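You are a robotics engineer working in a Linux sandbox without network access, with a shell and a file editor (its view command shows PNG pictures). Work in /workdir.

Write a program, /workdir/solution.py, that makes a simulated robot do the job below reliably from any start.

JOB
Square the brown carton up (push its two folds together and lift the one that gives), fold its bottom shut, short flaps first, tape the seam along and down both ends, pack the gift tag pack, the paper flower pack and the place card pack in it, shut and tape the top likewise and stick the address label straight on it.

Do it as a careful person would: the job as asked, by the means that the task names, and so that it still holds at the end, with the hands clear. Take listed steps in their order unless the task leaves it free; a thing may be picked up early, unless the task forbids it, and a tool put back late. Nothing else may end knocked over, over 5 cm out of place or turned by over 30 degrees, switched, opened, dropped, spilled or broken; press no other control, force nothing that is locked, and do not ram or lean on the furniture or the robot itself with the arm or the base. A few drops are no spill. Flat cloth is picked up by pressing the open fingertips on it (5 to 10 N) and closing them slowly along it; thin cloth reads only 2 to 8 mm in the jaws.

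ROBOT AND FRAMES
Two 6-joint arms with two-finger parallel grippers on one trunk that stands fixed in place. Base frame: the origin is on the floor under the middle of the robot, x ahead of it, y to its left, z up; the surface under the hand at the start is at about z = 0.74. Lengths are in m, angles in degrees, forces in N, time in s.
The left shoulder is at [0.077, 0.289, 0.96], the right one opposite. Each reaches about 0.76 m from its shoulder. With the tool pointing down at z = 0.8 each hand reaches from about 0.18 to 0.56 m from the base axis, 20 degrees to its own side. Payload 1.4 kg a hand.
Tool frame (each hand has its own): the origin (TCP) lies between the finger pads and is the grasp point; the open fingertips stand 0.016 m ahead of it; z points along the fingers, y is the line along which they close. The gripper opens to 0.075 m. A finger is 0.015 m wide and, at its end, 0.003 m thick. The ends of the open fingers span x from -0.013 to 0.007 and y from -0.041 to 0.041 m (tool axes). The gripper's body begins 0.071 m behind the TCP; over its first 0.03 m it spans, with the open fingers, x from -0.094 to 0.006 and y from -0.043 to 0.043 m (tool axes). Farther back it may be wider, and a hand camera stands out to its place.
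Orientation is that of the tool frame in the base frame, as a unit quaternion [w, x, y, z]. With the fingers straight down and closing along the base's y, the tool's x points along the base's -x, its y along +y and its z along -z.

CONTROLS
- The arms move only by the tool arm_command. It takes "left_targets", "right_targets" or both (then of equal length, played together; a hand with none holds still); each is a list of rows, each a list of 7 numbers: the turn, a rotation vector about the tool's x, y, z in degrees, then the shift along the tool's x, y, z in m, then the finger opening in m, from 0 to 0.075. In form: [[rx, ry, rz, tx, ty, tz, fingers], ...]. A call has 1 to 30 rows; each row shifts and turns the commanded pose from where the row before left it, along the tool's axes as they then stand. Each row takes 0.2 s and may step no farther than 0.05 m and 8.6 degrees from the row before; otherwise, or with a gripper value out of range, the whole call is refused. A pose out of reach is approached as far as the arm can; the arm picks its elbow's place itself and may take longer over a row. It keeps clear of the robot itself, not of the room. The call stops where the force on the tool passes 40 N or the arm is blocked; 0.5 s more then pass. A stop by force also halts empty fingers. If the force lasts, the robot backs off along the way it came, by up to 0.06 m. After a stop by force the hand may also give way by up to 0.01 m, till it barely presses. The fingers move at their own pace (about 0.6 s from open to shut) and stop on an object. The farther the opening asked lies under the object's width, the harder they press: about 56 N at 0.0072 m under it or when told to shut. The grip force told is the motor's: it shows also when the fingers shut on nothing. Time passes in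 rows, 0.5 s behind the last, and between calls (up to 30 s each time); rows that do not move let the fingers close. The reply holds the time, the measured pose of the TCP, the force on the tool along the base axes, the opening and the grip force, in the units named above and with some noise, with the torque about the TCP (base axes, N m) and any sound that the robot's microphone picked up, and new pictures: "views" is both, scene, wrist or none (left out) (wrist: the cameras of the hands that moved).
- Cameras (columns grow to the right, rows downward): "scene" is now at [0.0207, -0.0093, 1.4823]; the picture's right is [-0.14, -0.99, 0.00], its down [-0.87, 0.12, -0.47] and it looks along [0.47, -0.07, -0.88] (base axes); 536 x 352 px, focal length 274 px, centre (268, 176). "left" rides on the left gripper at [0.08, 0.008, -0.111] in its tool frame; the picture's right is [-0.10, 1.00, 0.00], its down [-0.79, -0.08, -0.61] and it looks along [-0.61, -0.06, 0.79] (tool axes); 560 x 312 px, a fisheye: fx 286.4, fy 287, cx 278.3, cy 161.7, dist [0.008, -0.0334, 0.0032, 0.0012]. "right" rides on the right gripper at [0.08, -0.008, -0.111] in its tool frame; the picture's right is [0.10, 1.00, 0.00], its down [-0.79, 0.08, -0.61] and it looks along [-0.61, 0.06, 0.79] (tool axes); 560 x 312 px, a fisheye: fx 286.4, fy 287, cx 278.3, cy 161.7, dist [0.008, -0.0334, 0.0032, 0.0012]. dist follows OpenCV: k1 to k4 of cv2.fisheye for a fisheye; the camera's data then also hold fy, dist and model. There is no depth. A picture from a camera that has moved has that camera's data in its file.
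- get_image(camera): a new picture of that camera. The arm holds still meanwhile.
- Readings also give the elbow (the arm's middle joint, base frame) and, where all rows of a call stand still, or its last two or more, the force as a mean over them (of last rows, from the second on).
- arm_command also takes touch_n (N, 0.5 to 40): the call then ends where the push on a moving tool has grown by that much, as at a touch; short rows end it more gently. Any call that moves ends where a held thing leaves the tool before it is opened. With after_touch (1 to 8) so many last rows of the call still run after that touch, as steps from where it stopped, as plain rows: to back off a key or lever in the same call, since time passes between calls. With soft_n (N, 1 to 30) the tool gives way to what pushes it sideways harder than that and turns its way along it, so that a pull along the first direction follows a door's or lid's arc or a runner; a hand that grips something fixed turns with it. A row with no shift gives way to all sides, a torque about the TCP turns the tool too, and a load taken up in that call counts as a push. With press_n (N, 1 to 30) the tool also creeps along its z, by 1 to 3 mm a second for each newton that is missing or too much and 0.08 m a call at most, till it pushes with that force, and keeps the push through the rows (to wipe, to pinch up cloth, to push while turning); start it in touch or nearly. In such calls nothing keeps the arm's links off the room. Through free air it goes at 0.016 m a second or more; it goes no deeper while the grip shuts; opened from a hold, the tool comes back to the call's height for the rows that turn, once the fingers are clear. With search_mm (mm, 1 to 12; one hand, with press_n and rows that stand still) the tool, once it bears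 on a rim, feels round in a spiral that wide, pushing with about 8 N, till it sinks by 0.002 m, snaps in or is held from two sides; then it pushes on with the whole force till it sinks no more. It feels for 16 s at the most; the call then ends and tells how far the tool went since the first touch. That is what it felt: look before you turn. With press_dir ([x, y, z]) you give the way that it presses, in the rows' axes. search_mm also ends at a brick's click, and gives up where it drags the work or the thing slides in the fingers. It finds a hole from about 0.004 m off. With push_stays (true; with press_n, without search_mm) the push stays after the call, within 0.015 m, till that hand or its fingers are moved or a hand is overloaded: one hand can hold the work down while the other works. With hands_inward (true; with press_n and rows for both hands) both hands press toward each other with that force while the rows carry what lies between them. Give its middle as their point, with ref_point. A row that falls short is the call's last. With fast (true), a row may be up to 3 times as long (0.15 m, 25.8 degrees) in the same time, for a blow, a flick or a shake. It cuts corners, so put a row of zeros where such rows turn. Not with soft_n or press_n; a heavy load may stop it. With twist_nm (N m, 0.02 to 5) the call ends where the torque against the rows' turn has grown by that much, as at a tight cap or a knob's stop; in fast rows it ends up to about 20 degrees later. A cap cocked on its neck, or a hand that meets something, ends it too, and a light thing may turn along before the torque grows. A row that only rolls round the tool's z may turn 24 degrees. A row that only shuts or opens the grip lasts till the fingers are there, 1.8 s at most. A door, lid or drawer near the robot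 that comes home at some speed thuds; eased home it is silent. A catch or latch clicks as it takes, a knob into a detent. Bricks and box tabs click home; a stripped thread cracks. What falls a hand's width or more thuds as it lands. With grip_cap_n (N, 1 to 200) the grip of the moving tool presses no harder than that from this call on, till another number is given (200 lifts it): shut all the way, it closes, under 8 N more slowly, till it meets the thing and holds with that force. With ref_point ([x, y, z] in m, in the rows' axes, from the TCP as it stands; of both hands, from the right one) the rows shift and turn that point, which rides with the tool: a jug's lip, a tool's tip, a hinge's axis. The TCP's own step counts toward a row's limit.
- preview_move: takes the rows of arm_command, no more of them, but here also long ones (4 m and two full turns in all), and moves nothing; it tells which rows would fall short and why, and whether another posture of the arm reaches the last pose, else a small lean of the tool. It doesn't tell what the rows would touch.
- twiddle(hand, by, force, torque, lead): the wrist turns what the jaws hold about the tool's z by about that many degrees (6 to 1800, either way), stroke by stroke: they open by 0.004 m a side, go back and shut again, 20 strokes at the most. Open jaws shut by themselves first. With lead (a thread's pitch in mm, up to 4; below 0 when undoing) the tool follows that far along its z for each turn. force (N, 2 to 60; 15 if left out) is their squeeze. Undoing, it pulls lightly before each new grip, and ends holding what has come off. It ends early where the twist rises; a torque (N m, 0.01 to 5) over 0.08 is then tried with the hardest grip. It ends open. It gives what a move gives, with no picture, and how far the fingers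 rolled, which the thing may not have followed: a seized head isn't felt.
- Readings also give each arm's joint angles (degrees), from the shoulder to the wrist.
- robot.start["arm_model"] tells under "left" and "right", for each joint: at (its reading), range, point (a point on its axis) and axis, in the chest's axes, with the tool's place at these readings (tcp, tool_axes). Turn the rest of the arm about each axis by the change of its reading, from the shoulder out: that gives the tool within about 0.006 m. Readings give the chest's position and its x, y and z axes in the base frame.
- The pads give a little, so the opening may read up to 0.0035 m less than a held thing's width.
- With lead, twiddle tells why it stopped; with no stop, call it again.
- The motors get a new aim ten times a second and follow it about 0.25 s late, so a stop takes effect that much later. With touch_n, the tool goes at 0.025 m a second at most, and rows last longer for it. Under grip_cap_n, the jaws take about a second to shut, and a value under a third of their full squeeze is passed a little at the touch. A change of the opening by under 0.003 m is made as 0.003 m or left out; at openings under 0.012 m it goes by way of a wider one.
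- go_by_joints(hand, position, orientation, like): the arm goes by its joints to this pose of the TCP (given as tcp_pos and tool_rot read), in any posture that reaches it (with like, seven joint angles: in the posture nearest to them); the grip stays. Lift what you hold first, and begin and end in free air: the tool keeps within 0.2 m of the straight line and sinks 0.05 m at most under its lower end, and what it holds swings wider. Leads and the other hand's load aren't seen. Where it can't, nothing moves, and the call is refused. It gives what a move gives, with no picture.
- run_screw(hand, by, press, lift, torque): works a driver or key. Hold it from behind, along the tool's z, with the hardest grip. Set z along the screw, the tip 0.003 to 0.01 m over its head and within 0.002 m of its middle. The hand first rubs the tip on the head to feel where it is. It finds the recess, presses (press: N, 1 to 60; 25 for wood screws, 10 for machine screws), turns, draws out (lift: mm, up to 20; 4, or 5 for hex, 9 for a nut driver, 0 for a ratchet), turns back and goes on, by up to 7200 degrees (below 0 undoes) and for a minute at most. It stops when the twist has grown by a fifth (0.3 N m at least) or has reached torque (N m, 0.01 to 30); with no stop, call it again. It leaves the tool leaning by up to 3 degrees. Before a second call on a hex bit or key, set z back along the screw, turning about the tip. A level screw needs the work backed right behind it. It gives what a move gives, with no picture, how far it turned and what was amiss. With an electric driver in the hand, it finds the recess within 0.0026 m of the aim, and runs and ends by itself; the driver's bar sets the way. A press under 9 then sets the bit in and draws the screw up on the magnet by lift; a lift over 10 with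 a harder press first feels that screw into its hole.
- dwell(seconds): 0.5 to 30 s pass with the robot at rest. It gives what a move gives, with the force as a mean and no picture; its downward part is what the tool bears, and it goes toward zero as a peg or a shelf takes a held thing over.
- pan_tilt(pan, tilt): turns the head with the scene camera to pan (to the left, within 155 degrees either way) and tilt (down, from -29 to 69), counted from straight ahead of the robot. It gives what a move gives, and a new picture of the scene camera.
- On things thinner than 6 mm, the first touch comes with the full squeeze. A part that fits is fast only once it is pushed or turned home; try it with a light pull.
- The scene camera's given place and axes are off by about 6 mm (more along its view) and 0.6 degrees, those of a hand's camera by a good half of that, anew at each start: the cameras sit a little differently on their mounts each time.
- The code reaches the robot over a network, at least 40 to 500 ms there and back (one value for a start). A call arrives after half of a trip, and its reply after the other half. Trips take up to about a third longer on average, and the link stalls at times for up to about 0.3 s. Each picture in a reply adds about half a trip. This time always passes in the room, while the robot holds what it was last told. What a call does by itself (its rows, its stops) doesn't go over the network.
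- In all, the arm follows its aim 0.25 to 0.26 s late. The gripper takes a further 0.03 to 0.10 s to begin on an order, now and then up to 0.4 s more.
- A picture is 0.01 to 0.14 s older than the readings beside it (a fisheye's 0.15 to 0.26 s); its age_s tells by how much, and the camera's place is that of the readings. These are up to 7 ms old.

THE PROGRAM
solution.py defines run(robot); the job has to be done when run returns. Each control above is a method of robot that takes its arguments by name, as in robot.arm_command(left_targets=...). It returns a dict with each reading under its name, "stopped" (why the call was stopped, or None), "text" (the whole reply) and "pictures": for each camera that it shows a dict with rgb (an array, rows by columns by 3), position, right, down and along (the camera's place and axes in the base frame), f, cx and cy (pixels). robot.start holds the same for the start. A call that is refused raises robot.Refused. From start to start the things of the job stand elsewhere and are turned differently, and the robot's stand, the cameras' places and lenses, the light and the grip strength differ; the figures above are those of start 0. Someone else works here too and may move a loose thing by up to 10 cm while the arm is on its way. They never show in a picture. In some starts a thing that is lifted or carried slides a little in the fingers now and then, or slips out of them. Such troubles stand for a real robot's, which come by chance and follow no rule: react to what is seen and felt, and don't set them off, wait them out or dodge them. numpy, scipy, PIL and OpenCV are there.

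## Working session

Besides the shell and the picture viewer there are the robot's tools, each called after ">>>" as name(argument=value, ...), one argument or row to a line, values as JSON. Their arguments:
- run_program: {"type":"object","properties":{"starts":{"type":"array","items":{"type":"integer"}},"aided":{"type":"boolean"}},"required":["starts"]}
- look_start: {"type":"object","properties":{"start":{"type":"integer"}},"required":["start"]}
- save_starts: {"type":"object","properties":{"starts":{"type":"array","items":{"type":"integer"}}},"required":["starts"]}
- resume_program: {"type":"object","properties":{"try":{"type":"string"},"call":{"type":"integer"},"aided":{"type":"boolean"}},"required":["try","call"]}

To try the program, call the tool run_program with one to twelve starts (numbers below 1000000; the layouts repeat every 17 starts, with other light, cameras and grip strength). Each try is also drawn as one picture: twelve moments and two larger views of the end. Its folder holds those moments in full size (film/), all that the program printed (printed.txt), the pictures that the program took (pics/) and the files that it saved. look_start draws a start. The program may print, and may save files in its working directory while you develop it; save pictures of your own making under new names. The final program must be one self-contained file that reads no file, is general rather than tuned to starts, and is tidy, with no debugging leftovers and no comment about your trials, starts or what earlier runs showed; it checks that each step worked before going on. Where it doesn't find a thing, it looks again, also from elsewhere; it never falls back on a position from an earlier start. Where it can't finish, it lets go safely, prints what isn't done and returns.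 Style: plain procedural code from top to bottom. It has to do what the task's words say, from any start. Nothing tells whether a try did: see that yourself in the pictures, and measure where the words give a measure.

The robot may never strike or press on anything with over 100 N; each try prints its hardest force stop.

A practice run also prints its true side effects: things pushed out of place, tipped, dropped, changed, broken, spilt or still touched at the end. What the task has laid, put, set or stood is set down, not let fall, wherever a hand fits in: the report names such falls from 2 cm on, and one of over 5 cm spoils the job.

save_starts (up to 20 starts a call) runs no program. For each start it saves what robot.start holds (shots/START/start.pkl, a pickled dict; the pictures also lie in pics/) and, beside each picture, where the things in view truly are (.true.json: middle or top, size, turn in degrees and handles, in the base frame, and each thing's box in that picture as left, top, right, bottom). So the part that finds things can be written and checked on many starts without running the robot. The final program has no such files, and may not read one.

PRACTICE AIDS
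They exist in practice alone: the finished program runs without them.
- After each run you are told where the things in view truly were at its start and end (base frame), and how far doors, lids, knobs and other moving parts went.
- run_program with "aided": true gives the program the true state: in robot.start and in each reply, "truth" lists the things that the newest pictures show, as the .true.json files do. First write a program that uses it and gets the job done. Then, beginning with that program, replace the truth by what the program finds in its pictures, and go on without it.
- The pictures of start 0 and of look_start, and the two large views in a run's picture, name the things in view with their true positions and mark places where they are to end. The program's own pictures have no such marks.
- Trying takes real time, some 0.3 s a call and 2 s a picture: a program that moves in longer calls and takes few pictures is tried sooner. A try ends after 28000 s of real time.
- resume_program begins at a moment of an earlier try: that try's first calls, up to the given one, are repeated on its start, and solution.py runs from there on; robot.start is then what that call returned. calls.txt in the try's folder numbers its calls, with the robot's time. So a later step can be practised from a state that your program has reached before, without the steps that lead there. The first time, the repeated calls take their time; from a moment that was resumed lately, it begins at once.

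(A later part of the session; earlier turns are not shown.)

```bash
cd /workdir; wc -l src/*; cat src/a_arm.py src/b_plan.py src/c_move.py
```

```text
  146 src/a_arm.py
   97 src/b_plan.py
  177 src/c_move.py
  232 src/d_see.py
   66 src/e_things.py
  181 src/f_survey.py
  131 src/g_carton.py
  264 src/h_fold.py
  345 src/i_tape.py
  218 src/j_pack.py
   82 src/k_run.py
 1939 total
"""Squares a carton up, tapes its bottom, packs it, tapes its top and labels it."""
import math

import cv2
import numpy as np
from scipy.optimize import least_squares
from scipy.spatial.transform import Rotation

X, Y, Z = np.eye(3)
NOTHING = np.zeros(3)
HANDS = ('left', 'right')
SIDE = {'left': 1.0, 'right': -1.0}
OTHER = {'left': 'right', 'right': 'left'}
TABLE = 0.74

S = {}      # the robot, its last reply, what it was last told and what is known of its errors
WHERE = {}  # name: a thing's x, y and turn, as last seen
ROOM = {}   # name: the boxes (middle, axes, half sizes) that stand for a thing when moves are planned


class Trouble(Exception):
    """A step did not work."""


# ---------------------------------------------------------------- geometry

def vec(*v):
    return np.array(v, float)


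def unit(v):
    return np.asarray(v, float) / np.linalg.norm(v)


def turn(v):
    """The matrix of a rotation vector in degrees."""
    return Rotation.from_rotvec(np.radians(v)).as_matrix()


def rot(axis, deg):
    return turn(np.multiply.outer(deg, axis))


def rotvec(R):
    return np.degrees(Rotation.from_matrix(R).as_rotvec())


def frame(z, x):
    z = unit(z)
    x = unit(x - z * (x @ z))
    return np.column_stack([x, np.cross(z, x), z])


def sin(deg):
    return math.sin(math.radians(deg))


def cos(deg):
    return math.cos(math.radians(deg))


def wrap(deg, period=360):
    return (deg + period / 2) % period - period / 2


def flat(p, z=0.0):
    return vec(p[0], p[1], z)


def block(middle, size, axes=np.eye(3)):
    """The corners of a box as a prism: those of its base, then those of its top."""
    return middle + (np.array([(x, y, z) for z in (-1, 1) for x, y in ((-1, -1), (1, -1), (1, 1), (-1, 1))]) * size / 2) @ axes.T


def disc(middle, radius, height):
    return middle + np.array([(radius * cos(a), radius * sin(a), z) for z in (-height / 2, height / 2) for a in range(0, 360, 20)])


DOWN = frame(-Z, -X)


# ---------------------------------------------------------------- the arms

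JOINT_LOW = vec(-140, -80, 22, -86, 6, -116)
JOINT_HIGH = vec(165, 110, 172, 85, 174, 116)
JOINT_STIFFNESS = vec(320, 350, 280, 12, 12, 12)
WRIST = vec(0.044, 0, 0.1665)
TIP = vec(0, 0, 0.016)
AS_READ = np.zeros(11)


def arm_root(h, errors):
    """An arm's errors are those of its six joints (degrees), and its root's shift (mm) and tilt (degrees)."""
    errors = S['errors'][h] if errors is None else errors
    return errors[:6], vec(0.06, 0.3 * SIDE[h], 0.96) + errors[6:9] / 1000, turn(vec(*errors[9:], 0))


def links(h, q, errors=None):
    """Origin and axes of the upper arm, the forearm, the wrist and the tool, for one set of joint angles or many."""
    zeros, root, tilt = arm_root(h, errors)
    s, q = SIDE[h], (q + zeros).T
    swing = tilt @ rot(Z, -s * q[0])
    shoulder = root + swing @ vec(0.02, 0, 0)
    upper = swing @ rot(Y, q[1])
    elbow = shoulder + upper @ vec(0, 0, 0.264)
    fore = upper @ rot(Y, q[2])
    bent = fore @ rot(Y, q[3])
    wrist = elbow + fore @ vec(-0.06, 0, 0.245) + bent @ vec(0, 0, 0.074)
    R = bent @ rot(X, -s * (q[4] - 90)) @ rot(Z, -s * q[5])
    return (shoulder, upper), (elbow, fore), (wrist, bent), (wrist + R @ WRIST, R)


def fk(h, q, errors=None):
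    return links(h, q, errors)[3]


def ik(h, p, R, errors=None):
    zeros, root, tilt = arm_root(h, errors)
    s, w, R = SIDE[h], (p - R @ WRIST - root) @ tilt, tilt.T @ R
    swing = math.atan2(w[1], w[0])
    c, n = math.cos(swing), math.sin(swing)
    x, _, z = R.T @ np.array([[c, -n, 0], [n, c, 0], [0, 0, 1]])
    pitch = (math.atan2(z[0], z[2]) + 1) % (2 * math.pi) - 1
    side = math.asin(max(-1, min(1, -z[1])))
    cp, sp, cs, ss = math.cos(pitch), math.sin(pitch), math.cos(side), math.sin(side)
    roll = math.atan2(x @ (sp * ss, cs, cp * ss), x @ (cp, 0, -sp))
    u, v = math.hypot(w[0], w[1]) - 0.02 - 0.074 * sp, w[2] - 0.074 * cp
    a, b, d = 0.264, math.hypot(0.245, 0.06), math.hypot(u, v)
    bend = math.acos(max(-1, min(1, (d * d - a * a - b * b) / (2 * a * b))))
    q2 = math.atan2(u, v) - math.atan2(b * math.sin(bend), a + b * math.cos(bend))
    q3 = bend + math.atan2(0.06, 0.245) - max(0.0, d - a - b) * 10
    return np.degrees([-s * swing, q2, q3, pitch - q2 - q3, math.pi / 2 - s * side, -s * roll]) - zeros


def leeway(q):
    """By how many degrees the joints stay inside their ranges."""
    return min((q - JOINT_LOW).min(), (JOINT_HIGH - q).min())


def joint_torques(h, q, loads):
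    """What the joints must give for the hand to exert these forces at these points."""
    (shoulder, upper), (elbow, fore), (wrist, bent), (_, R) = links(h, q)
    s, across = SIDE[h], upper[:, 1]
    axes = np.array([-s * Z, across, across, across, -s * bent[:, 0], -s * R[:, 2]])
    points = np.array([vec(0.06, 0.3 * s, 0), shoulder, elbow, wrist - 0.074 * bent[:, 2], wrist, wrist])
    return sum(((axes * np.cross(at - points, f)).sum(1) for f, at in loads), np.zeros(6))


# ---------------------------------------------------------------- keeping clear

ARM_BALLS = (np.array([(0, 0, z, 0.045) for z in np.linspace(0, 0.264, 6)]),
             np.array([(-0.06, 0, z, 0.036) for z in np.linspace(0, 0.245, 7)] + [(-0.02, 0, 0, 0.072), (-0.06, 0, 0.245, 0.048)]),
             np.array([(-0.04, 0, 0, 0.035), (-0.085, 0, 0, 0.035)]))
FINGER_BALLS = np.array([(-0.001, 0.002, 0.01, 0.007), (-0.008, 0.004, -0.005, 0.012), (-0.014, 0.005, -0.025, 0.018),
                         (-0.012, 0.008, -0.05, 0.018), (-0.045, 0.008, -0.045, 0.018), (-0.08, 0.008, -0.06, 0.016)])
HAND_BALLS = np.array([(x, y, -0.081, 0.019) for x in (-0.08, -0.045, -0.01) for y in (-0.028, 0, 0.028)]
                      + [(-0.045, 0, z, 0.03) for z in (-0.115, -0.14, -0.17)]
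                      + [(0.03, 0, -0.122, 0.008), (0.055, 0, -0.122, 0.008), (0.088, 0, -0.121, 0.027)])
ROBOT_PLATE = (vec(-0.1, 0, 0.85), np.eye(3), vec(0.25, 0.41, 0.05))
ROBOT_MAST = (vec(-0.05, 0, 1.2), np.eye(3), vec(0.08, 0.08, 0.35))


def balls(h, q, opening=None, load=True):
    """Middles and radii of the balls that stand for an arm and what it holds; the upper arm's come first."""
    finger = FINGER_BALLS + (0, (S['grip'][h] if opening is None else opening) / 2, 0, 0)
    groups = ARM_BALLS + (np.vstack([HAND_BALLS, finger, finger * (1, -1, 1, 1), *LOAD_BALLS.get(load and S['held'][h], ())]),)
    middles = [o[..., None, :] + g[:, :3] @ np.swapaxes(A, -1, -2) for (o, A), g in zip(links(h, q), groups)]
    return np.concatenate(middles, -2), np.concatenate([g[:, 3] for g in groups])


def outside(points, box):
    middle, axes, half = box
    e = np.abs((points - middle) @ axes) - half
    return np.linalg.norm(np.maximum(e, 0), axis=-1) + np.minimum(e.max(-1), 0)


def room_gap(h, q, opening=None, but=()):
    """How far the arm stays from itself, from the line above its shoulder, the table and all things but those named."""
    middles, radii = balls(h, q, opening)
    own = np.linalg.norm(middles[..., 17:, None, :] - middles[..., None, :4, :], axis=-1).min(-1) - radii[17:] - 0.05
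    own = np.minimum(own, np.linalg.norm(middles[..., 17:, :2] - middles[..., :1, :2], axis=-1) - 0.08)
    middles, radii = middles[..., 3:, :], radii[3:]
    d = middles[..., 2] - TABLE
    for box in [b for name in ROOM if name not in but for b in ROOM[name]] + [ROBOT_PLATE, ROBOT_MAST]:
        d = np.minimum(d, outside(middles, box))
    return np.minimum((d - radii).min(-1), own.min(-1))


def arm_gap(q):
    """How far the two arms stay from each other."""
    (a, ra), (b, rb) = (balls(h, q[h]) for h in HANDS)
    a, b = a[..., 6:, None, :], b[..., None, 6:, :]
    return (np.linalg.norm(a - b, axis=-1) - ra[6:, None] - rb[6:]).min((-1, -2))


def ease(h, goal, opening, but=()):
    """How well a hand gets to a goal: the least of its joints' leeway (degrees) and its room (mm)."""
    q = ik(h, *goal[:2])
    return leeway(q) if leeway(q) < 0 else min(leeway(q), 1000 * room_gap(h, q, opening, but) + 6)


def joint_rows(h, way):
    """Joint angles along a way, as far apart as one row may go."""
    p, R = fk(h, way)
    steps = np.maximum(np.linalg.norm(np.diff(p, axis=0), axis=1) / 0.046,
                       np.linalg.norm(rotvec(np.swapaxes(R[:-1], 1, 2) @ R[1:]), axis=1) / 7.9)
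    along = np.concatenate([[0], np.cumsum(steps + 1e-9)])
    at = np.linspace(0, along[-1], math.ceil(along[-1]) + 1)
    return np.column_stack([np.interp(at, along, joint) for joint in way.T])


def lack(gaps, wanted):
    """By how much each point of a way lacks the wanted room; near its ends it needs no more than there."""
    grown = np.linspace(0, 0.2, gaps.shape[-1])
    return np.maximum(0, np.minimum(wanted, np.minimum(gaps[..., :1] + grown, gaps[..., -1:] + grown[::-1])) - gaps)


def free_way(h, q0, q1, other=None, but=()):
    """A short way between two sets of joint angles that keeps clear of the room and of the other arm, or None."""
    t = np.linspace(0, 1, 28)
    waves = np.sin(np.outer(t, (1, 2, 3)) * math.pi)

    def judge(bends):
        ways = q0 + np.outer(t, q1 - q0) + waves @ bends
        ways = np.clip(ways, np.minimum(JOINT_LOW, np.minimum(q0, q1)), np.maximum(JOINT_HIGH, np.maximum(q0, q1)))
        every = ways.reshape(-1, 6)
        short = lack(room_gap(h, every, but=but).reshape(len(ways), -1), 0.035)
        if other is not None:
            short = np.maximum(short, lack(arm_gap({h: every, OTHER[h]: other}).reshape(len(ways), -1), 0.05))
        length = np.linalg.norm(np.diff(ways, axis=1) * (1.5, 1.5, 1.2, 1, 1, 0.8), axis=2).sum(1)
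        cost = length + 1500 * short.sum(1) + 6000 * short.max(1)
        rank = np.argsort(cost)
        return cost[rank[0]], short[rank[0]].max(), ways[rank[0]], bends[rank[:8]]
    best = judge(np.zeros((1, 3, 6)))
    rng = np.random.default_rng(0)
    for width in (1.0, 1.5, 2.2):
        if best[1] > 0.012:
            middle, spread = np.zeros((3, 6)), np.outer((1, 0.5, 0.3), (12, 14, 18, 18, 14, 14)) * width
            for _ in range(9):
                found = judge(middle + spread * rng.normal(size=(50, 3, 6)))
                middle, spread = found[3].mean(0), 0.45 * spread + 0.55 * found[3].std(0)
                best = min(best, found, key=lambda f: f[0])
    return joint_rows(h, best[2]) if best[1] <= 0.024 else None


# ---------------------------------------------------------------- moving

def call(control, **arguments):
    try:
        S['reply'] = {**S['reply'], **getattr(S['robot'], control)(**arguments)}
    except S['robot'].Refused as refusal:
        raise Trouble(str(refusal))
    return S['reply']


def joints(h, reply=None):
    reply = reply or S['reply']
    w, x, y, z = reply[h + '_tool_rot']
    return ik(h, vec(*reply[h + '_tcp_pos']), Rotation.from_quat([x, y, z, w]).as_matrix(), AS_READ)


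def pose(h):
    """Where the tool is."""
    return fk(h, joints(h))


def gap(h):
    return S['reply'][h + '_finger_gap']


def lag(h, q):
    """How far the tool is from where these joint angles put it, in cm or in pairs of degrees."""
    (p, R), (P, Q) = pose(h), fk(h, q)
    return max(100 * np.linalg.norm(P - p), np.linalg.norm(rotvec(R.T @ Q)) / 2)


def take_as_told(h):
    S['told'][h] = joints(h)
    S['aim'][h] = (*pose(h), [])


def anchor(h):
    """Rows are steps from the commanded pose. Where the count of that has gone astray, it is set anew."""
    if lag(h, S['told'][h]) > 1:
        take_as_told(h)
        call('go_by_joints', hand=h, position=S['reply'][h + '_tcp_pos'], orientation=S['reply'][h + '_tool_rot'], like=S['reply'][h + '_joint angles'])


def play(ways, grips=None, hold=0, **options):
    """Sends joint angles as rows, the same number for each hand."""
    ways = {h: np.vstack([way, *[way[-1:]] * hold]) for h, way in ways.items()}
    S['grip'].update(grips or {})
    for first in range(0, max(len(way) for way in ways.values()), 30):
        for h, way in ways.items():
            p, R = fk(h, np.vstack([S['told'][h], way[first:first + 30]]), AS_READ)
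            back = np.swapaxes(R[:-1], 1, 2)
            options[h + '_targets'] = np.column_stack([rotvec(back @ R[1:]), np.einsum('nij,nj->ni', back, np.diff(p, axis=0)),
                                                       np.full(len(back), S['grip'][h])]).tolist()
        reply = call('arm_command', **options)
        S['sounds'] += heard(reply)  #dev
        S['told'].update({h: way[:first + 30][-1] for h, way in ways.items()})
        if reply['stopped'] or ('out of reach' in reply['text'] and any(lag(h, S['told'][h]) > 3 for h in ways)):
            for h in ways:
                take_as_told(h)
            raise Trouble(reply['stopped'] or 'a move is out of reach')


def within_reach(h, p, R, pivot, low=JOINT_LOW, high=JOINT_HIGH):
    """Joint angles inside their ranges for a pose; where need be, the tool leans about the pivot."""
    def wrong(q):
        P, Q = fk(h, q)
        return np.r_[(P + Q @ pivot - p - R @ pivot) * 3000, rotvec(R.T @ Q)]
    q = ik(h, p, R)
    if np.all((low <= q) & (q <= high)):
        return q
    return least_squares(wrong, np.clip(q, low + 0.1, high - 0.1), bounds=(low, high), xtol=1e-5, ftol=1e-5).x


def order_for(h, p, R, loads):
    """The joint angles to ask for, so that the tool stands at p and R and exerts the loads (force, point in its own axes)."""
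    def bend(q):
        P, Q = fk(h, q)
        return np.degrees(joint_torques(h, q, [(f, P + Q @ at) for f, at in loads]) / JOINT_STIFFNESS)
    first = bend(np.clip(ik(h, p, R), JOINT_LOW, JOINT_HIGH))
    q = within_reach(h, p, R, loads[0][1] if loads else NOTHING, JOINT_LOW - np.minimum(first, 0), JOINT_HIGH - np.maximum(first, 0))
    return np.clip(q + bend(q), JOINT_LOW - 1, JOINT_HIGH + 1)


def tip(p, R, force=NOTHING):
    """The goal that has the fingertips at p, pushing with that force."""
    return p - R @ TIP, R, [(force, TIP)]


def go(step=0.03, grip=None, hold=0, **ways):
    """Moves the hands in straight lines through their lists of (p, R, loads)."""
    orders = {h: [] for h in ways}
    for k in range(max(len(way) for way in ways.values())):
        ends = {h: (S['aim'][h], way[min(k, len(way) - 1)]) for h, way in ways.items()}
        count = max(1, math.ceil(max(np.linalg.norm(b[0] - a[0]) for a, b in ends.values()) / step - 1e-6))
        while True:
            part = {}
            for h, (a, b) in ends.items():
                v = rotvec(a[1].T @ b[1])
                part[h] = [order_for(h, a[0] + (b[0] - a[0]) * t, a[1] @ turn(v * t),
                                     [(f * (1 - t), at) for f, at in a[2]] + [(f * t, at) for f, at in b[2]])
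                           for t in np.arange(1, count + 1) / count]
            poses = [fk(h, [(orders[h] or [S['told'][h]])[-1]] + part[h]) for h in ways]
            worst = max(max(np.linalg.norm(np.diff(p, axis=0), axis=1).max() / 0.048,
                            np.linalg.norm(rotvec(np.swapaxes(R[:-1], 1, 2) @ R[1:]), axis=1).max() / min(8.3, 420 * step)) for p, R in poses)
            if worst <= 1:
                break
            if count > 80:
                raise Trouble('a move is out of reach')
            count = max(count + 1, math.ceil(count * worst))
        for h in ways:
            orders[h] += part[h]
            S['aim'][h] = ends[h][1]
    play({h: np.array(orders[h]) for h in ways}, None if grip is None else dict.fromkeys(ways, grip), hold)


def fingers(h, opening, hold=2, squeeze=200):
    play({h: S['told'][h][None]}, {h: opening}, hold, grip_cap_n=squeeze)


def let_go(h, opening):
    S['held'][h] = None
    fingers(h, opening)


def travel(grip=None, but=(), **goals):
    """Takes the hands through free air to their (p, R, loads), together where they can."""
    for h in goals:
        anchor(h)
    now, end = dict(S['told']), {h: order_for(h, *goal) for h, goal in goals.items()}
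    plans = []
    if len(goals) == 2:
        ways = {h: free_way(h, now[h], end[h], but=but) for h in HANDS}
        if all(way is not None for way in ways.values()):
            count = max(len(way) for way in ways.values())
            ways = {h: way[np.minimum(np.arange(count), len(way) - 1)] for h, way in ways.items()}
            if lack(arm_gap(ways), 0.05).max() < 0.012:
                plans = [ways]
    for order in (list(goals), list(goals)[::-1]):
        if not plans:
            stands = dict(now)
            for h in order:
                plans.append({h: free_way(h, now[h], end[h], stands[OTHER[h]], but)})
                stands[h] = end[h]
            if any(way is None for ways in plans for way in ways.values()):
                plans = []
    if not plans:
        raise Trouble('no free way for the hand')
    for ways in plans:
        play({h: way[1:] for h, way in ways.items()}, None if grip is None else dict.fromkeys(ways, grip))
        S['aim'].update({h: goals[h] for h in ways})


def aim_as_told():
    S['aim'] = {h: (*fk(h, S['told'][h]), []) for h in HANDS}


def both(goal, stages, **options):
    """Moves both hands through the goals that goal(h, *stage) gives."""
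    go(**{h: [goal(h, *stage) for stage in stages] for h in HANDS}, **options)


def fingertips(h):
    p, R = pose(h)
    return p + R @ TIP


def begin(robot):
    for known in (S, WHERE, ROOM):
        known.clear()
    S.update(robot=robot, reply=robot.start, told={}, aim={}, colours={}, guesses=[], errors=dict.fromkeys(HANDS, AS_READ))
    S.update(held=dict.fromkeys(HANDS), mount=dict.fromkeys(('scene',) + HANDS, np.zeros(6)))
    S['grip'] = {h: min(gap(h), 0.075) for h in HANDS}
    S['sounds'] = []  #dev
    for h in HANDS:
        take_as_told(h)
```

```bash
cd /workdir; cat src/d_see.py src/e_things.py
```

```text
# ---------------------------------------------------------------- seeing

def project(pic, points):
    """The pixels of points of the base frame."""
    c = (points - pic['at']) @ pic['axes']
    if pic.get('model') != 'fisheye':
        return (pic['cx'], pic['cy']) + pic['f'] * c[..., :2] / np.maximum(c[..., 2:], 1e-3)
    r = np.linalg.norm(c[..., :2], axis=-1, keepdims=True) + 1e-12
    angle = np.minimum(np.arctan2(r, c[..., 2:]), 1.45)
    bent = angle * np.polyval([*pic['dist'][::-1], 1], angle ** 2)
    return (pic['cx'], pic['cy']) + (pic['f'], pic['fy']) * c[..., :2] * bent / r


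def rays(pic, pixels):
    """The directions in the base frame that these pixels look in."""
    c = (np.asarray(pixels, float) - (pic['cx'], pic['cy'])) / (pic['f'], pic.get('fy', pic['f']))
    if pic.get('model') == 'fisheye':
        angle = r = np.linalg.norm(c, axis=-1, keepdims=True) + 1e-12
        for _ in range(8):
            angle = r / np.polyval([*pic['dist'][::-1], 1], np.minimum(angle, 1.45) ** 2)
        c = c / r * np.tan(np.minimum(angle, 1.45))
    return np.concatenate([c, np.ones_like(c[..., :1])], -1) @ pic['axes'].T


def on_plane(pic, pixels, z):
    d = rays(pic, pixels)
    return pic['at'] + d * (z - pic['at'][2]) / np.minimum(d[..., 2:], -1e-3)


def sample(image, pixels):
    """The image at these pixels; 0 outside it."""
    pixels = np.asarray(pixels, np.float32)
    grid = pixels.reshape(-1, pixels.shape[-2], 2)
    return cv2.remap(image, grid, None, cv2.INTER_LINEAR, borderMode=cv2.BORDER_CONSTANT).reshape(pixels.shape[:-1] + image.shape[2:])


def camera_pose(pic, errors, mount):
    """Where a camera truly is, given the errors of its arm and of its mount (degrees, mm)."""
    at, axes = vec(*pic['position']), frame(pic['along'], vec(*pic['right']))
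    at, axes = at + axes @ mount[3:] / 1000, axes @ turn(mount[:3])
    if pic['camera'] in HANDS:
        h = pic['camera']
        (p0, R0), (p1, R1) = fk(h, pic['joints'][h], AS_READ), fk(h, pic['joints'][h], errors[h])
        at, axes = p1 + R1 @ R0.T @ (at - p0), R1 @ R0.T @ axes
    return {'at': at, 'axes': axes}


def hand_parts(h, q, opening):
    p, R = fk(h, q)
    finger = np.vstack([block(vec(-0.0445, 0.015, -0.071), vec(0.101, 0.03, 0))[:4], block(vec(-0.0015, 0.0015, 0.016), vec(0.015, 0.003, 0))[:4]])
    finger += Y * opening / 2
    return [(None, p + c @ R.T) for c in (finger, finger * (1, -1, 1), block(vec(-0.045, 0, -0.075), vec(0.1, 0.1, 0.02)))]


def card_colour(pic, colours):
    """How a camera shows the flat carton; before that is found, how it shows the warmest part of the table's middle."""
    known = 'flat carton' in WHERE
    middle, half = (flat(WHERE['flat carton']), 0.07) if known else (vec(0.42, -0.2, 0), 0.2)
    pixels = project(pic, middle + np.stack(np.meshgrid(*[np.linspace(-half, half, 30)] * 2, [TABLE]), -1).reshape(-1, 3))
    seen = sample(colours, pixels)[sample(pic['free'], pixels) > 0.99]
    if len(seen) < 20:
        raise Trouble('a camera does not show the carton')
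    return np.median(seen[seen[:, 0] >= np.percentile(seen[:, 0], 20 if known else 70)], 0)


def develop(camera, reply):
    """A reply's picture with its camera's true pose, its colours as against the carton's, and where the robot hides the room."""
    pic = dict(reply['pictures'][camera], camera=camera, joints={h: joints(h, reply) for h in HANDS}, maps={})
    pic.update(camera_pose(pic, S['errors'], S['mount'][camera]))
    r, g, b = np.moveaxis(np.log(pic['rgb'].astype(np.float32) + 8), -1, 0)
    colours = np.dstack([r - b, g - (r + b) / 2 - 0.13 * (r - b), (r + g + b) / 3])
    if camera in HANDS:
        hidden = paint(pic, hand_parts(camera, pic['joints'][camera], reply[camera + '_finger_gap']))
    else:
        hidden = paint(pic, [(None, block(vec(0.1, 0, 0.89), vec(0.1, 0.82, 0.02)))])
    hidden = cv2.dilate(hidden, np.ones((9, 9)))
    for h in set(HANDS) - {camera}:
        middles, radii = balls(h, pic['joints'][h], load=False)
        depths = (middles - pic['at']) @ pic['axes'][:, 2]
        for pixel, radius, depth in zip(project(pic, middles), radii, depths):
            if depth > 0.06 and np.abs(pixel - (pic['cx'], pic['cy'])).max() < 330:
                cv2.circle(hidden, pixel.astype(int).tolist(), int(pic['f'] * radius / depth), 1, -1)
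    pic['free'] = (hidden == 0).astype(np.float32)
    if camera not in S['colours']:
        S['colours'][camera] = card_colour(pic, colours)
    pic['warm'], pic['green'], pic['light'] = np.moveaxis(colours - S['colours'][camera], -1, 0)
    return pic


def look(camera):
    return develop(camera, call('get_image', camera=camera))


def colour_map(pic, colour):
    """Per pixel: 1 where it has that colour, -1 where it has not, 0 where that cannot be told."""
    if colour not in pic['maps']:
        warm, green, light = pic['warm'], pic['green'], pic['light']
        tests = {'brown': lambda: [(warm + 0.13) / 0.11, (green + 0.1) / 0.04],
                 'pink': lambda: [(-green - 0.065) / 0.04, (warm + 0.56) / 0.08],
                 'green': lambda: [(green - 0.05) / 0.025, (warm + 0.8) / 0.1, (-0.05 - warm) / 0.1, (246.0 - pic['rgb'][..., 0]) / 5],
                 'blue': lambda: [(-1.26 * warm - 2 * green - 0.86) / 0.12, (warm + 1.4) / 0.1],
                 'navy': lambda: [(-warm - 0.85) / 0.2],
                 'orange': lambda: [(warm - 0.2) / 0.2],
                 'black': lambda: [(-light - 0.2) / 0.2, (-warm - 0.36) / 0.08],
                 'white': lambda: [(light + 0.05) / 0.3, (-warm - 0.39) / 0.08]}[colour]()
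        known = pic['free'] if colour in ('black', 'white') else pic['free'] * np.clip((light + 1.8) / 0.4, 0, 1)
        if colour in ('pink', 'green'):
            known = known * (pic['rgb'][..., 1] < 250)
        pic['maps'][colour] = (np.clip(np.min(tests, 0), -1, 1) * known).astype(np.float32)
    return pic['maps'][colour]


def rim_edges(pic, corners):
    """Those edges of a prism that form its outline in a picture, as pairs of corner numbers."""
    n = len(corners) // 2
    i, j = np.arange(n), (np.arange(n) + 1) % n
    a, b, c = np.array([np.r_[i, 0, n], np.r_[j, 1, n + 1], np.r_[i + n, 2, n + 2]])
    normals = np.cross(corners[b] - corners[a], corners[c] - corners[a])
    faces = ((pic['at'] - corners[a]) * normals).sum(1) * ((corners[a] - corners.mean(0)) * normals).sum(1) > 0
    edges = np.column_stack([np.r_[i, i + n, j], np.r_[j, j + n, j + n]])
    return edges[np.r_[faces[:n] != faces[n], faces[:n] != faces[n + 1], faces[:n] != faces[j]]]


def paint(pic, parts):
    """An image that holds, for each pixel, the number of the last of the parts (colour, corners) to cover it, from 1 on."""
    image = np.zeros(pic['rgb'].shape[:2], np.uint8)
    t = np.linspace(0, 1, 5)[:, None, None]
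    for number, (_, corners) in enumerate(parts, 1):
        ends = corners[rim_edges(pic, corners)]
        pixels = np.clip(project(pic, ends[:, 0] * t + ends[:, 1] * (1 - t)).reshape(-1, 2), -2000, 2000)
        if len(pixels):
            cv2.fillConvexPoly(image, cv2.convexHull(np.round(pixels * 8).astype(np.int32)), number, shift=3)
    return image


def outline(pic, parts, reach):
    """Points on the parts' outlines (as weights of their corners), the outward normals, and where the picture has the edge."""
    image = paint(pic, parts).astype(np.float32)
    corners = np.vstack([c for _, c in parts])
    kinds = np.array([None] + [colour for colour, _ in parts])
    offsets = np.arange(-reach - 3, reach + 4)
    found, first, count = [], 0, 0
    for colour, own in parts:
        for a, b in rim_edges(pic, own) + first if colour else ():
            n = min(40, int(np.linalg.norm(np.diff(project(pic, corners[[a, b]]), axis=0)) / 4))
            if n == 0:
                continue
            weights = np.zeros((n, len(corners)))
            weights[:, b] = (np.arange(n) + 0.5) / n
            weights[:, a] = 1 - weights[:, b]
            points = weights @ corners
            pixels = project(pic, points)
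            along = project(pic, points + 0.01 * (corners[b] - corners[a])) - pixels
            normals = along[:, ::-1] * (1, -1) / (np.linalg.norm(along, axis=1, keepdims=True) + 1e-9)
            normals *= np.sign(((pixels - project(pic, points + 0.01 * (own.mean(0) - points))) * normals).sum(1))[:, None]
            inner, outer = (kinds[np.round(sample(image, np.round(pixels + k * normals))).astype(int)] for k in (-1.0, 2.5))
            profile = sample(colour_map(pic, colour), pixels[:, None] + offsets[:, None] * normals[:, None])
            shown = (inner == colour) & (outer != colour) & (np.abs(profile[:, [reach, reach + 6]]).min(1) > 0.05)
            sums = np.cumsum(profile, 1)
            steps = (2 * sums[:, 3:-3] - sums[:, :-6] - sums[:, 6:]) / 3
            best = np.argmax(steps - 0.5 * (offsets[3:-3] / reach) ** 2, 1)
            rows = np.arange(n)
            window = profile[rows[:, None], best[:, None] + np.arange(1, 7)]
            high, low = window[:, :2].max(1), window[:, 4:].min(1)
            shift = offsets[best] + 0.5 + np.clip((window - low[:, None]) / np.maximum(high - low, 0.5)[:, None], 0, 1).sum(1)
            good = (inner == colour) & (outer != colour) & (steps[rows, best] > 1.1)
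            count += (shown | good).sum()
            found.append((weights[good], normals[good], (pixels + shift[:, None] * normals)[good]))
        first += len(own)
    return [np.vstack(f) for f in zip(*found or [(np.zeros((0, len(corners))), np.zeros((0, 2)), np.zeros((0, 2)))])] + [count]


def misses(pic, parts, edges):
    weights, normals, pixels = edges[:3]
    return ((project(pic, weights @ np.vstack([c for _, c in parts])) - pixels) * normals).sum(1)


def fit(pics, model, guess, spread, reaches=(12, 8, 5, 3, 3)):
    """Lays a model's outline on the pictures. Returns its numbers and the share of the outline that fits.

    The cameras never agree exactly, so each of several pictures may shift by a few pixels."""
    count = len(guess)
    slack = [0.7 if pic['camera'] == 'scene' else 2.0 for pic in pics[:None if len(pics) > 1 else 0]]
    guess, spread = np.r_[guess, np.zeros(2 * len(slack))], np.r_[spread, np.repeat(slack, 2)]

    def shifted(x):
        return [dict(pic, cx=pic['cx'] + dx, cy=pic['cy'] + dy) for pic, (dx, dy) in zip(pics, x[count:].reshape(-1, 2))] or pics

    def residuals(x):
        parts = model(x[:count])
        return np.concatenate([misses(pic, parts, e) for pic, e in zip(shifted(x), edges)])
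    x = guess.copy()
    for reach in reaches:
        edges = [outline(pic, model(x[:count]), reach) for pic in shifted(x)]
        r = residuals(x)
        J = np.column_stack([residuals(x + d) - r for d in np.diag(spread) * 0.01]) * 100
        step = np.zeros(len(x))
        for _ in range(6):
            w = 0.25 / (1 + ((r + J @ step) / (reach / 4)) ** 2) ** 2 / (reach / 3) ** 2
            step = -np.linalg.solve(J.T @ (J * w[:, None]) + np.eye(len(x)), J.T @ (w * r) + (x - guess) / spread)
        x = x + step * spread
    return x[:count], (np.abs(r + J @ step) < 1.2).sum() / max(20, sum(e[3] for e in edges))


def search(pic, model, guess, reach, turns):
    """Shifts and turns a model (x, y, turn, ...) to where a picture's colours match it best. Returns its numbers and the match, up to 1."""
    cell, best = 0.003, (guess, -1.0)
    corners = np.vstack([c for _, c in model(guess)])
    half = int(np.linalg.norm(corners[:, :2] - guess[:2], axis=1).max() / cell + np.ptp(corners[:, 2]) / cell) + 6
    n = int(reach / cell) + 1
    steps = np.arange(-half - n, half + n + 1) * cell
    pixels = project(pic, np.stack(np.meshgrid(guess[0] + steps, guess[1] + steps, corners[:, 2].mean(), indexing='ij'), -1)[:, :, 0])
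    colours = {colour for colour, _ in model(guess)} - {None}
    maps = {colour: sample(colour_map(pic, colour), pixels) for colour in colours}
    for more in turns:
        numbers = np.r_[guess[:2], guess[2] + more, guess[3:]]
        parts = model(numbers)
        image = np.round(sample(paint(pic, parts), np.round(pixels[n:-n, n:-n]))).astype(int)
        kinds = np.array(['room'] + [colour for colour, _ in parts])[image]
        match = 0
        for colour in colours:
            inside = (kinds == colour).astype(np.float32)
            ring = cv2.dilate(inside, np.ones((9, 9))) * (kinds == 'room')
            pattern = (inside / (inside.sum() + 1) - 0.5 * ring / (ring.sum() + 1)).astype(np.float32)
            whole, sure = (cv2.matchTemplate(m, pattern, cv2.TM_CCORR) for m in (maps[colour], np.maximum(maps[colour], 0)))
            match = match + np.minimum((whole + 0.5) / 2, 1.5 * sure) / len(colours)
        if match.max() > best[1]:
            numbers[:2] += (np.array(np.unravel_index(match.argmax(), match.shape)) - n) * cell
            best = (numbers, match.max())
    return best


# ---------------------------------------------------------------- the things

PACKS = {'gift tag pack': ('pink', vec(0.092, 0.056, 0.024)),
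         'paper flower pack': ('green', vec(0.08, 0.056, 0.034)),
         'place card pack': ('blue', vec(0.096, 0.054, 0.03))}
GUN_HEIGHT = 0.769
HANDLE, ROLL = vec(-0.195, 0.033, -0.007), vec(-0.108, 0.0575, 0)
GUN_PARTS = [('navy', block(vec(-0.235, 0.033, 0), vec(0.12, 0.024, 0.032))), ('orange', disc(ROLL, 0.055, 0.05)),
             ('navy', disc(ROLL + Z * 0.025, 0.037, 0.002)), (None, disc(NOTHING, 0.0125, 0.05))]
SHAPES = {name: [(colour, block(Z * (TABLE + size[2] / 2), size)), (None, block(Z * (TABLE + size[2]), size * (0.84, 0.76, 0.01)))]
          for name, (colour, size) in PACKS.items()}
SHAPES['feeder'] = [('black', block(vec(0, 0, 0.777), vec(0.118, 0.12, 0.074))), ('white', block(vec(-0.033, 0, 0.815), vec(0.1, 0.064, 0.0005)))]
SHAPES['gun'] = [(colour, corners + Z * GUN_HEIGHT) for colour, corners in GUN_PARTS]
SHAPES['standing gun'] = [(colour, (corners - ROLL) @ (rot(Y, -21) @ rot(X, -90)).T + Z * (TABLE + 0.055)) for colour, corners in GUN_PARTS]
SHAPES['flat carton'] = [('brown', block(vec(0, y, z), vec(*size), rot(X, slope))) for y, z, size, slope in (
    (0.075, 0.742, (0.243, 0.214, 0.003), 0), (0.075, 0.742, (0.091, 0.222, 0.004), 0), (0.11, 0.7475, (0.237, 0.146, 0.003), -2),
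    (0.11, 0.7475, (0.091, 0.152, 0.004), -2), (-0.11, 0.7465, (0.237, 0.146, 0.003), 0), (-0.075, 0.7505, (0.243, 0.214, 0.003), 0),
    (-0.075, 0.7495, (0.091, 0.222, 0.006), 0))]
USUAL_AREA = {'flat carton': (0.42, -0.2, 0), 'gun': (0.55, -0.45, 0), 'feeder': (0.5, 0.05, 0), **dict.fromkeys(PACKS, (0.38, 0.05, 0))}
LOAD_BALLS = {'label': [(0, 0, z, 0.035) for z in (0.035, 0.075)], **dict.fromkeys(PACKS, [(x, 0, 0.012, 0.028) for x in (-0.025, 0, 0.025)])}
AWAY = {h: (vec(0.15, SIDE[h] * 0.54, 1.0), rot(Z, SIDE[h] * 70) @ DOWN, []) for h in HANDS}


def placed(parts, v, up=0.0):
    return [(colour, corners @ rot(Z, v[2]).T + flat(v, up)) for colour, corners in parts]


def model_of(name, up=0.0):
    return lambda v: placed(SHAPES[name], v, up)


def note(name, v, parts=None):
    """Keeps where a thing is, and the room that it takes."""
    WHERE[name] = np.array(v, float)
    W = rot(Z, v[2])
    ROOM[name] = [(flat(v) + W @ (c.min(0) + c.max(0)) / 2, W, np.ptp(c, axis=0) / 2) for _, c in parts or SHAPES[name]]


def sight(model, pic, guess, reach, turns):
    """Where a picture shows a model near a guess, and how surely; 0 if it does not show it."""
    v, match = search(pic, model, vec(*guess), reach, turns)
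    if np.linalg.norm(v[:2] - guess[:2]) > 0.04:
        v, match = search(pic, model, v, 0.03, (-12, -6, 0, 6, 12))
    v, share = fit([pic], model, v, (0.01, 0.01, 6), (5, 4, 3, 3))
    S['seen'] = ('thing', round(float(match), 2), round(share, 2))  #dev
    return v, (match + share) * (match >= 0.2 and share >= 0.15)


def locate(name, pic, guess, reach, turns):
    """Finds a thing near a guess and notes it. Tells whether it was there."""
    v, sure = sight(model_of(name), pic, guess, reach, turns)
    if sure:
        note(name, v)
    return sure > 0


def every_turn(name):
    return {'flat carton': np.arange(-90, 90, 7.5), **dict.fromkeys(PACKS, np.arange(-90, 90, 15))}.get(name, np.arange(-180, 180, 15))


def survey(pic):
    """Finds the things on the table."""
    for name, middle in USUAL_AREA.items():
        locate(name, pic, middle, 0.35, every_turn(name))
```

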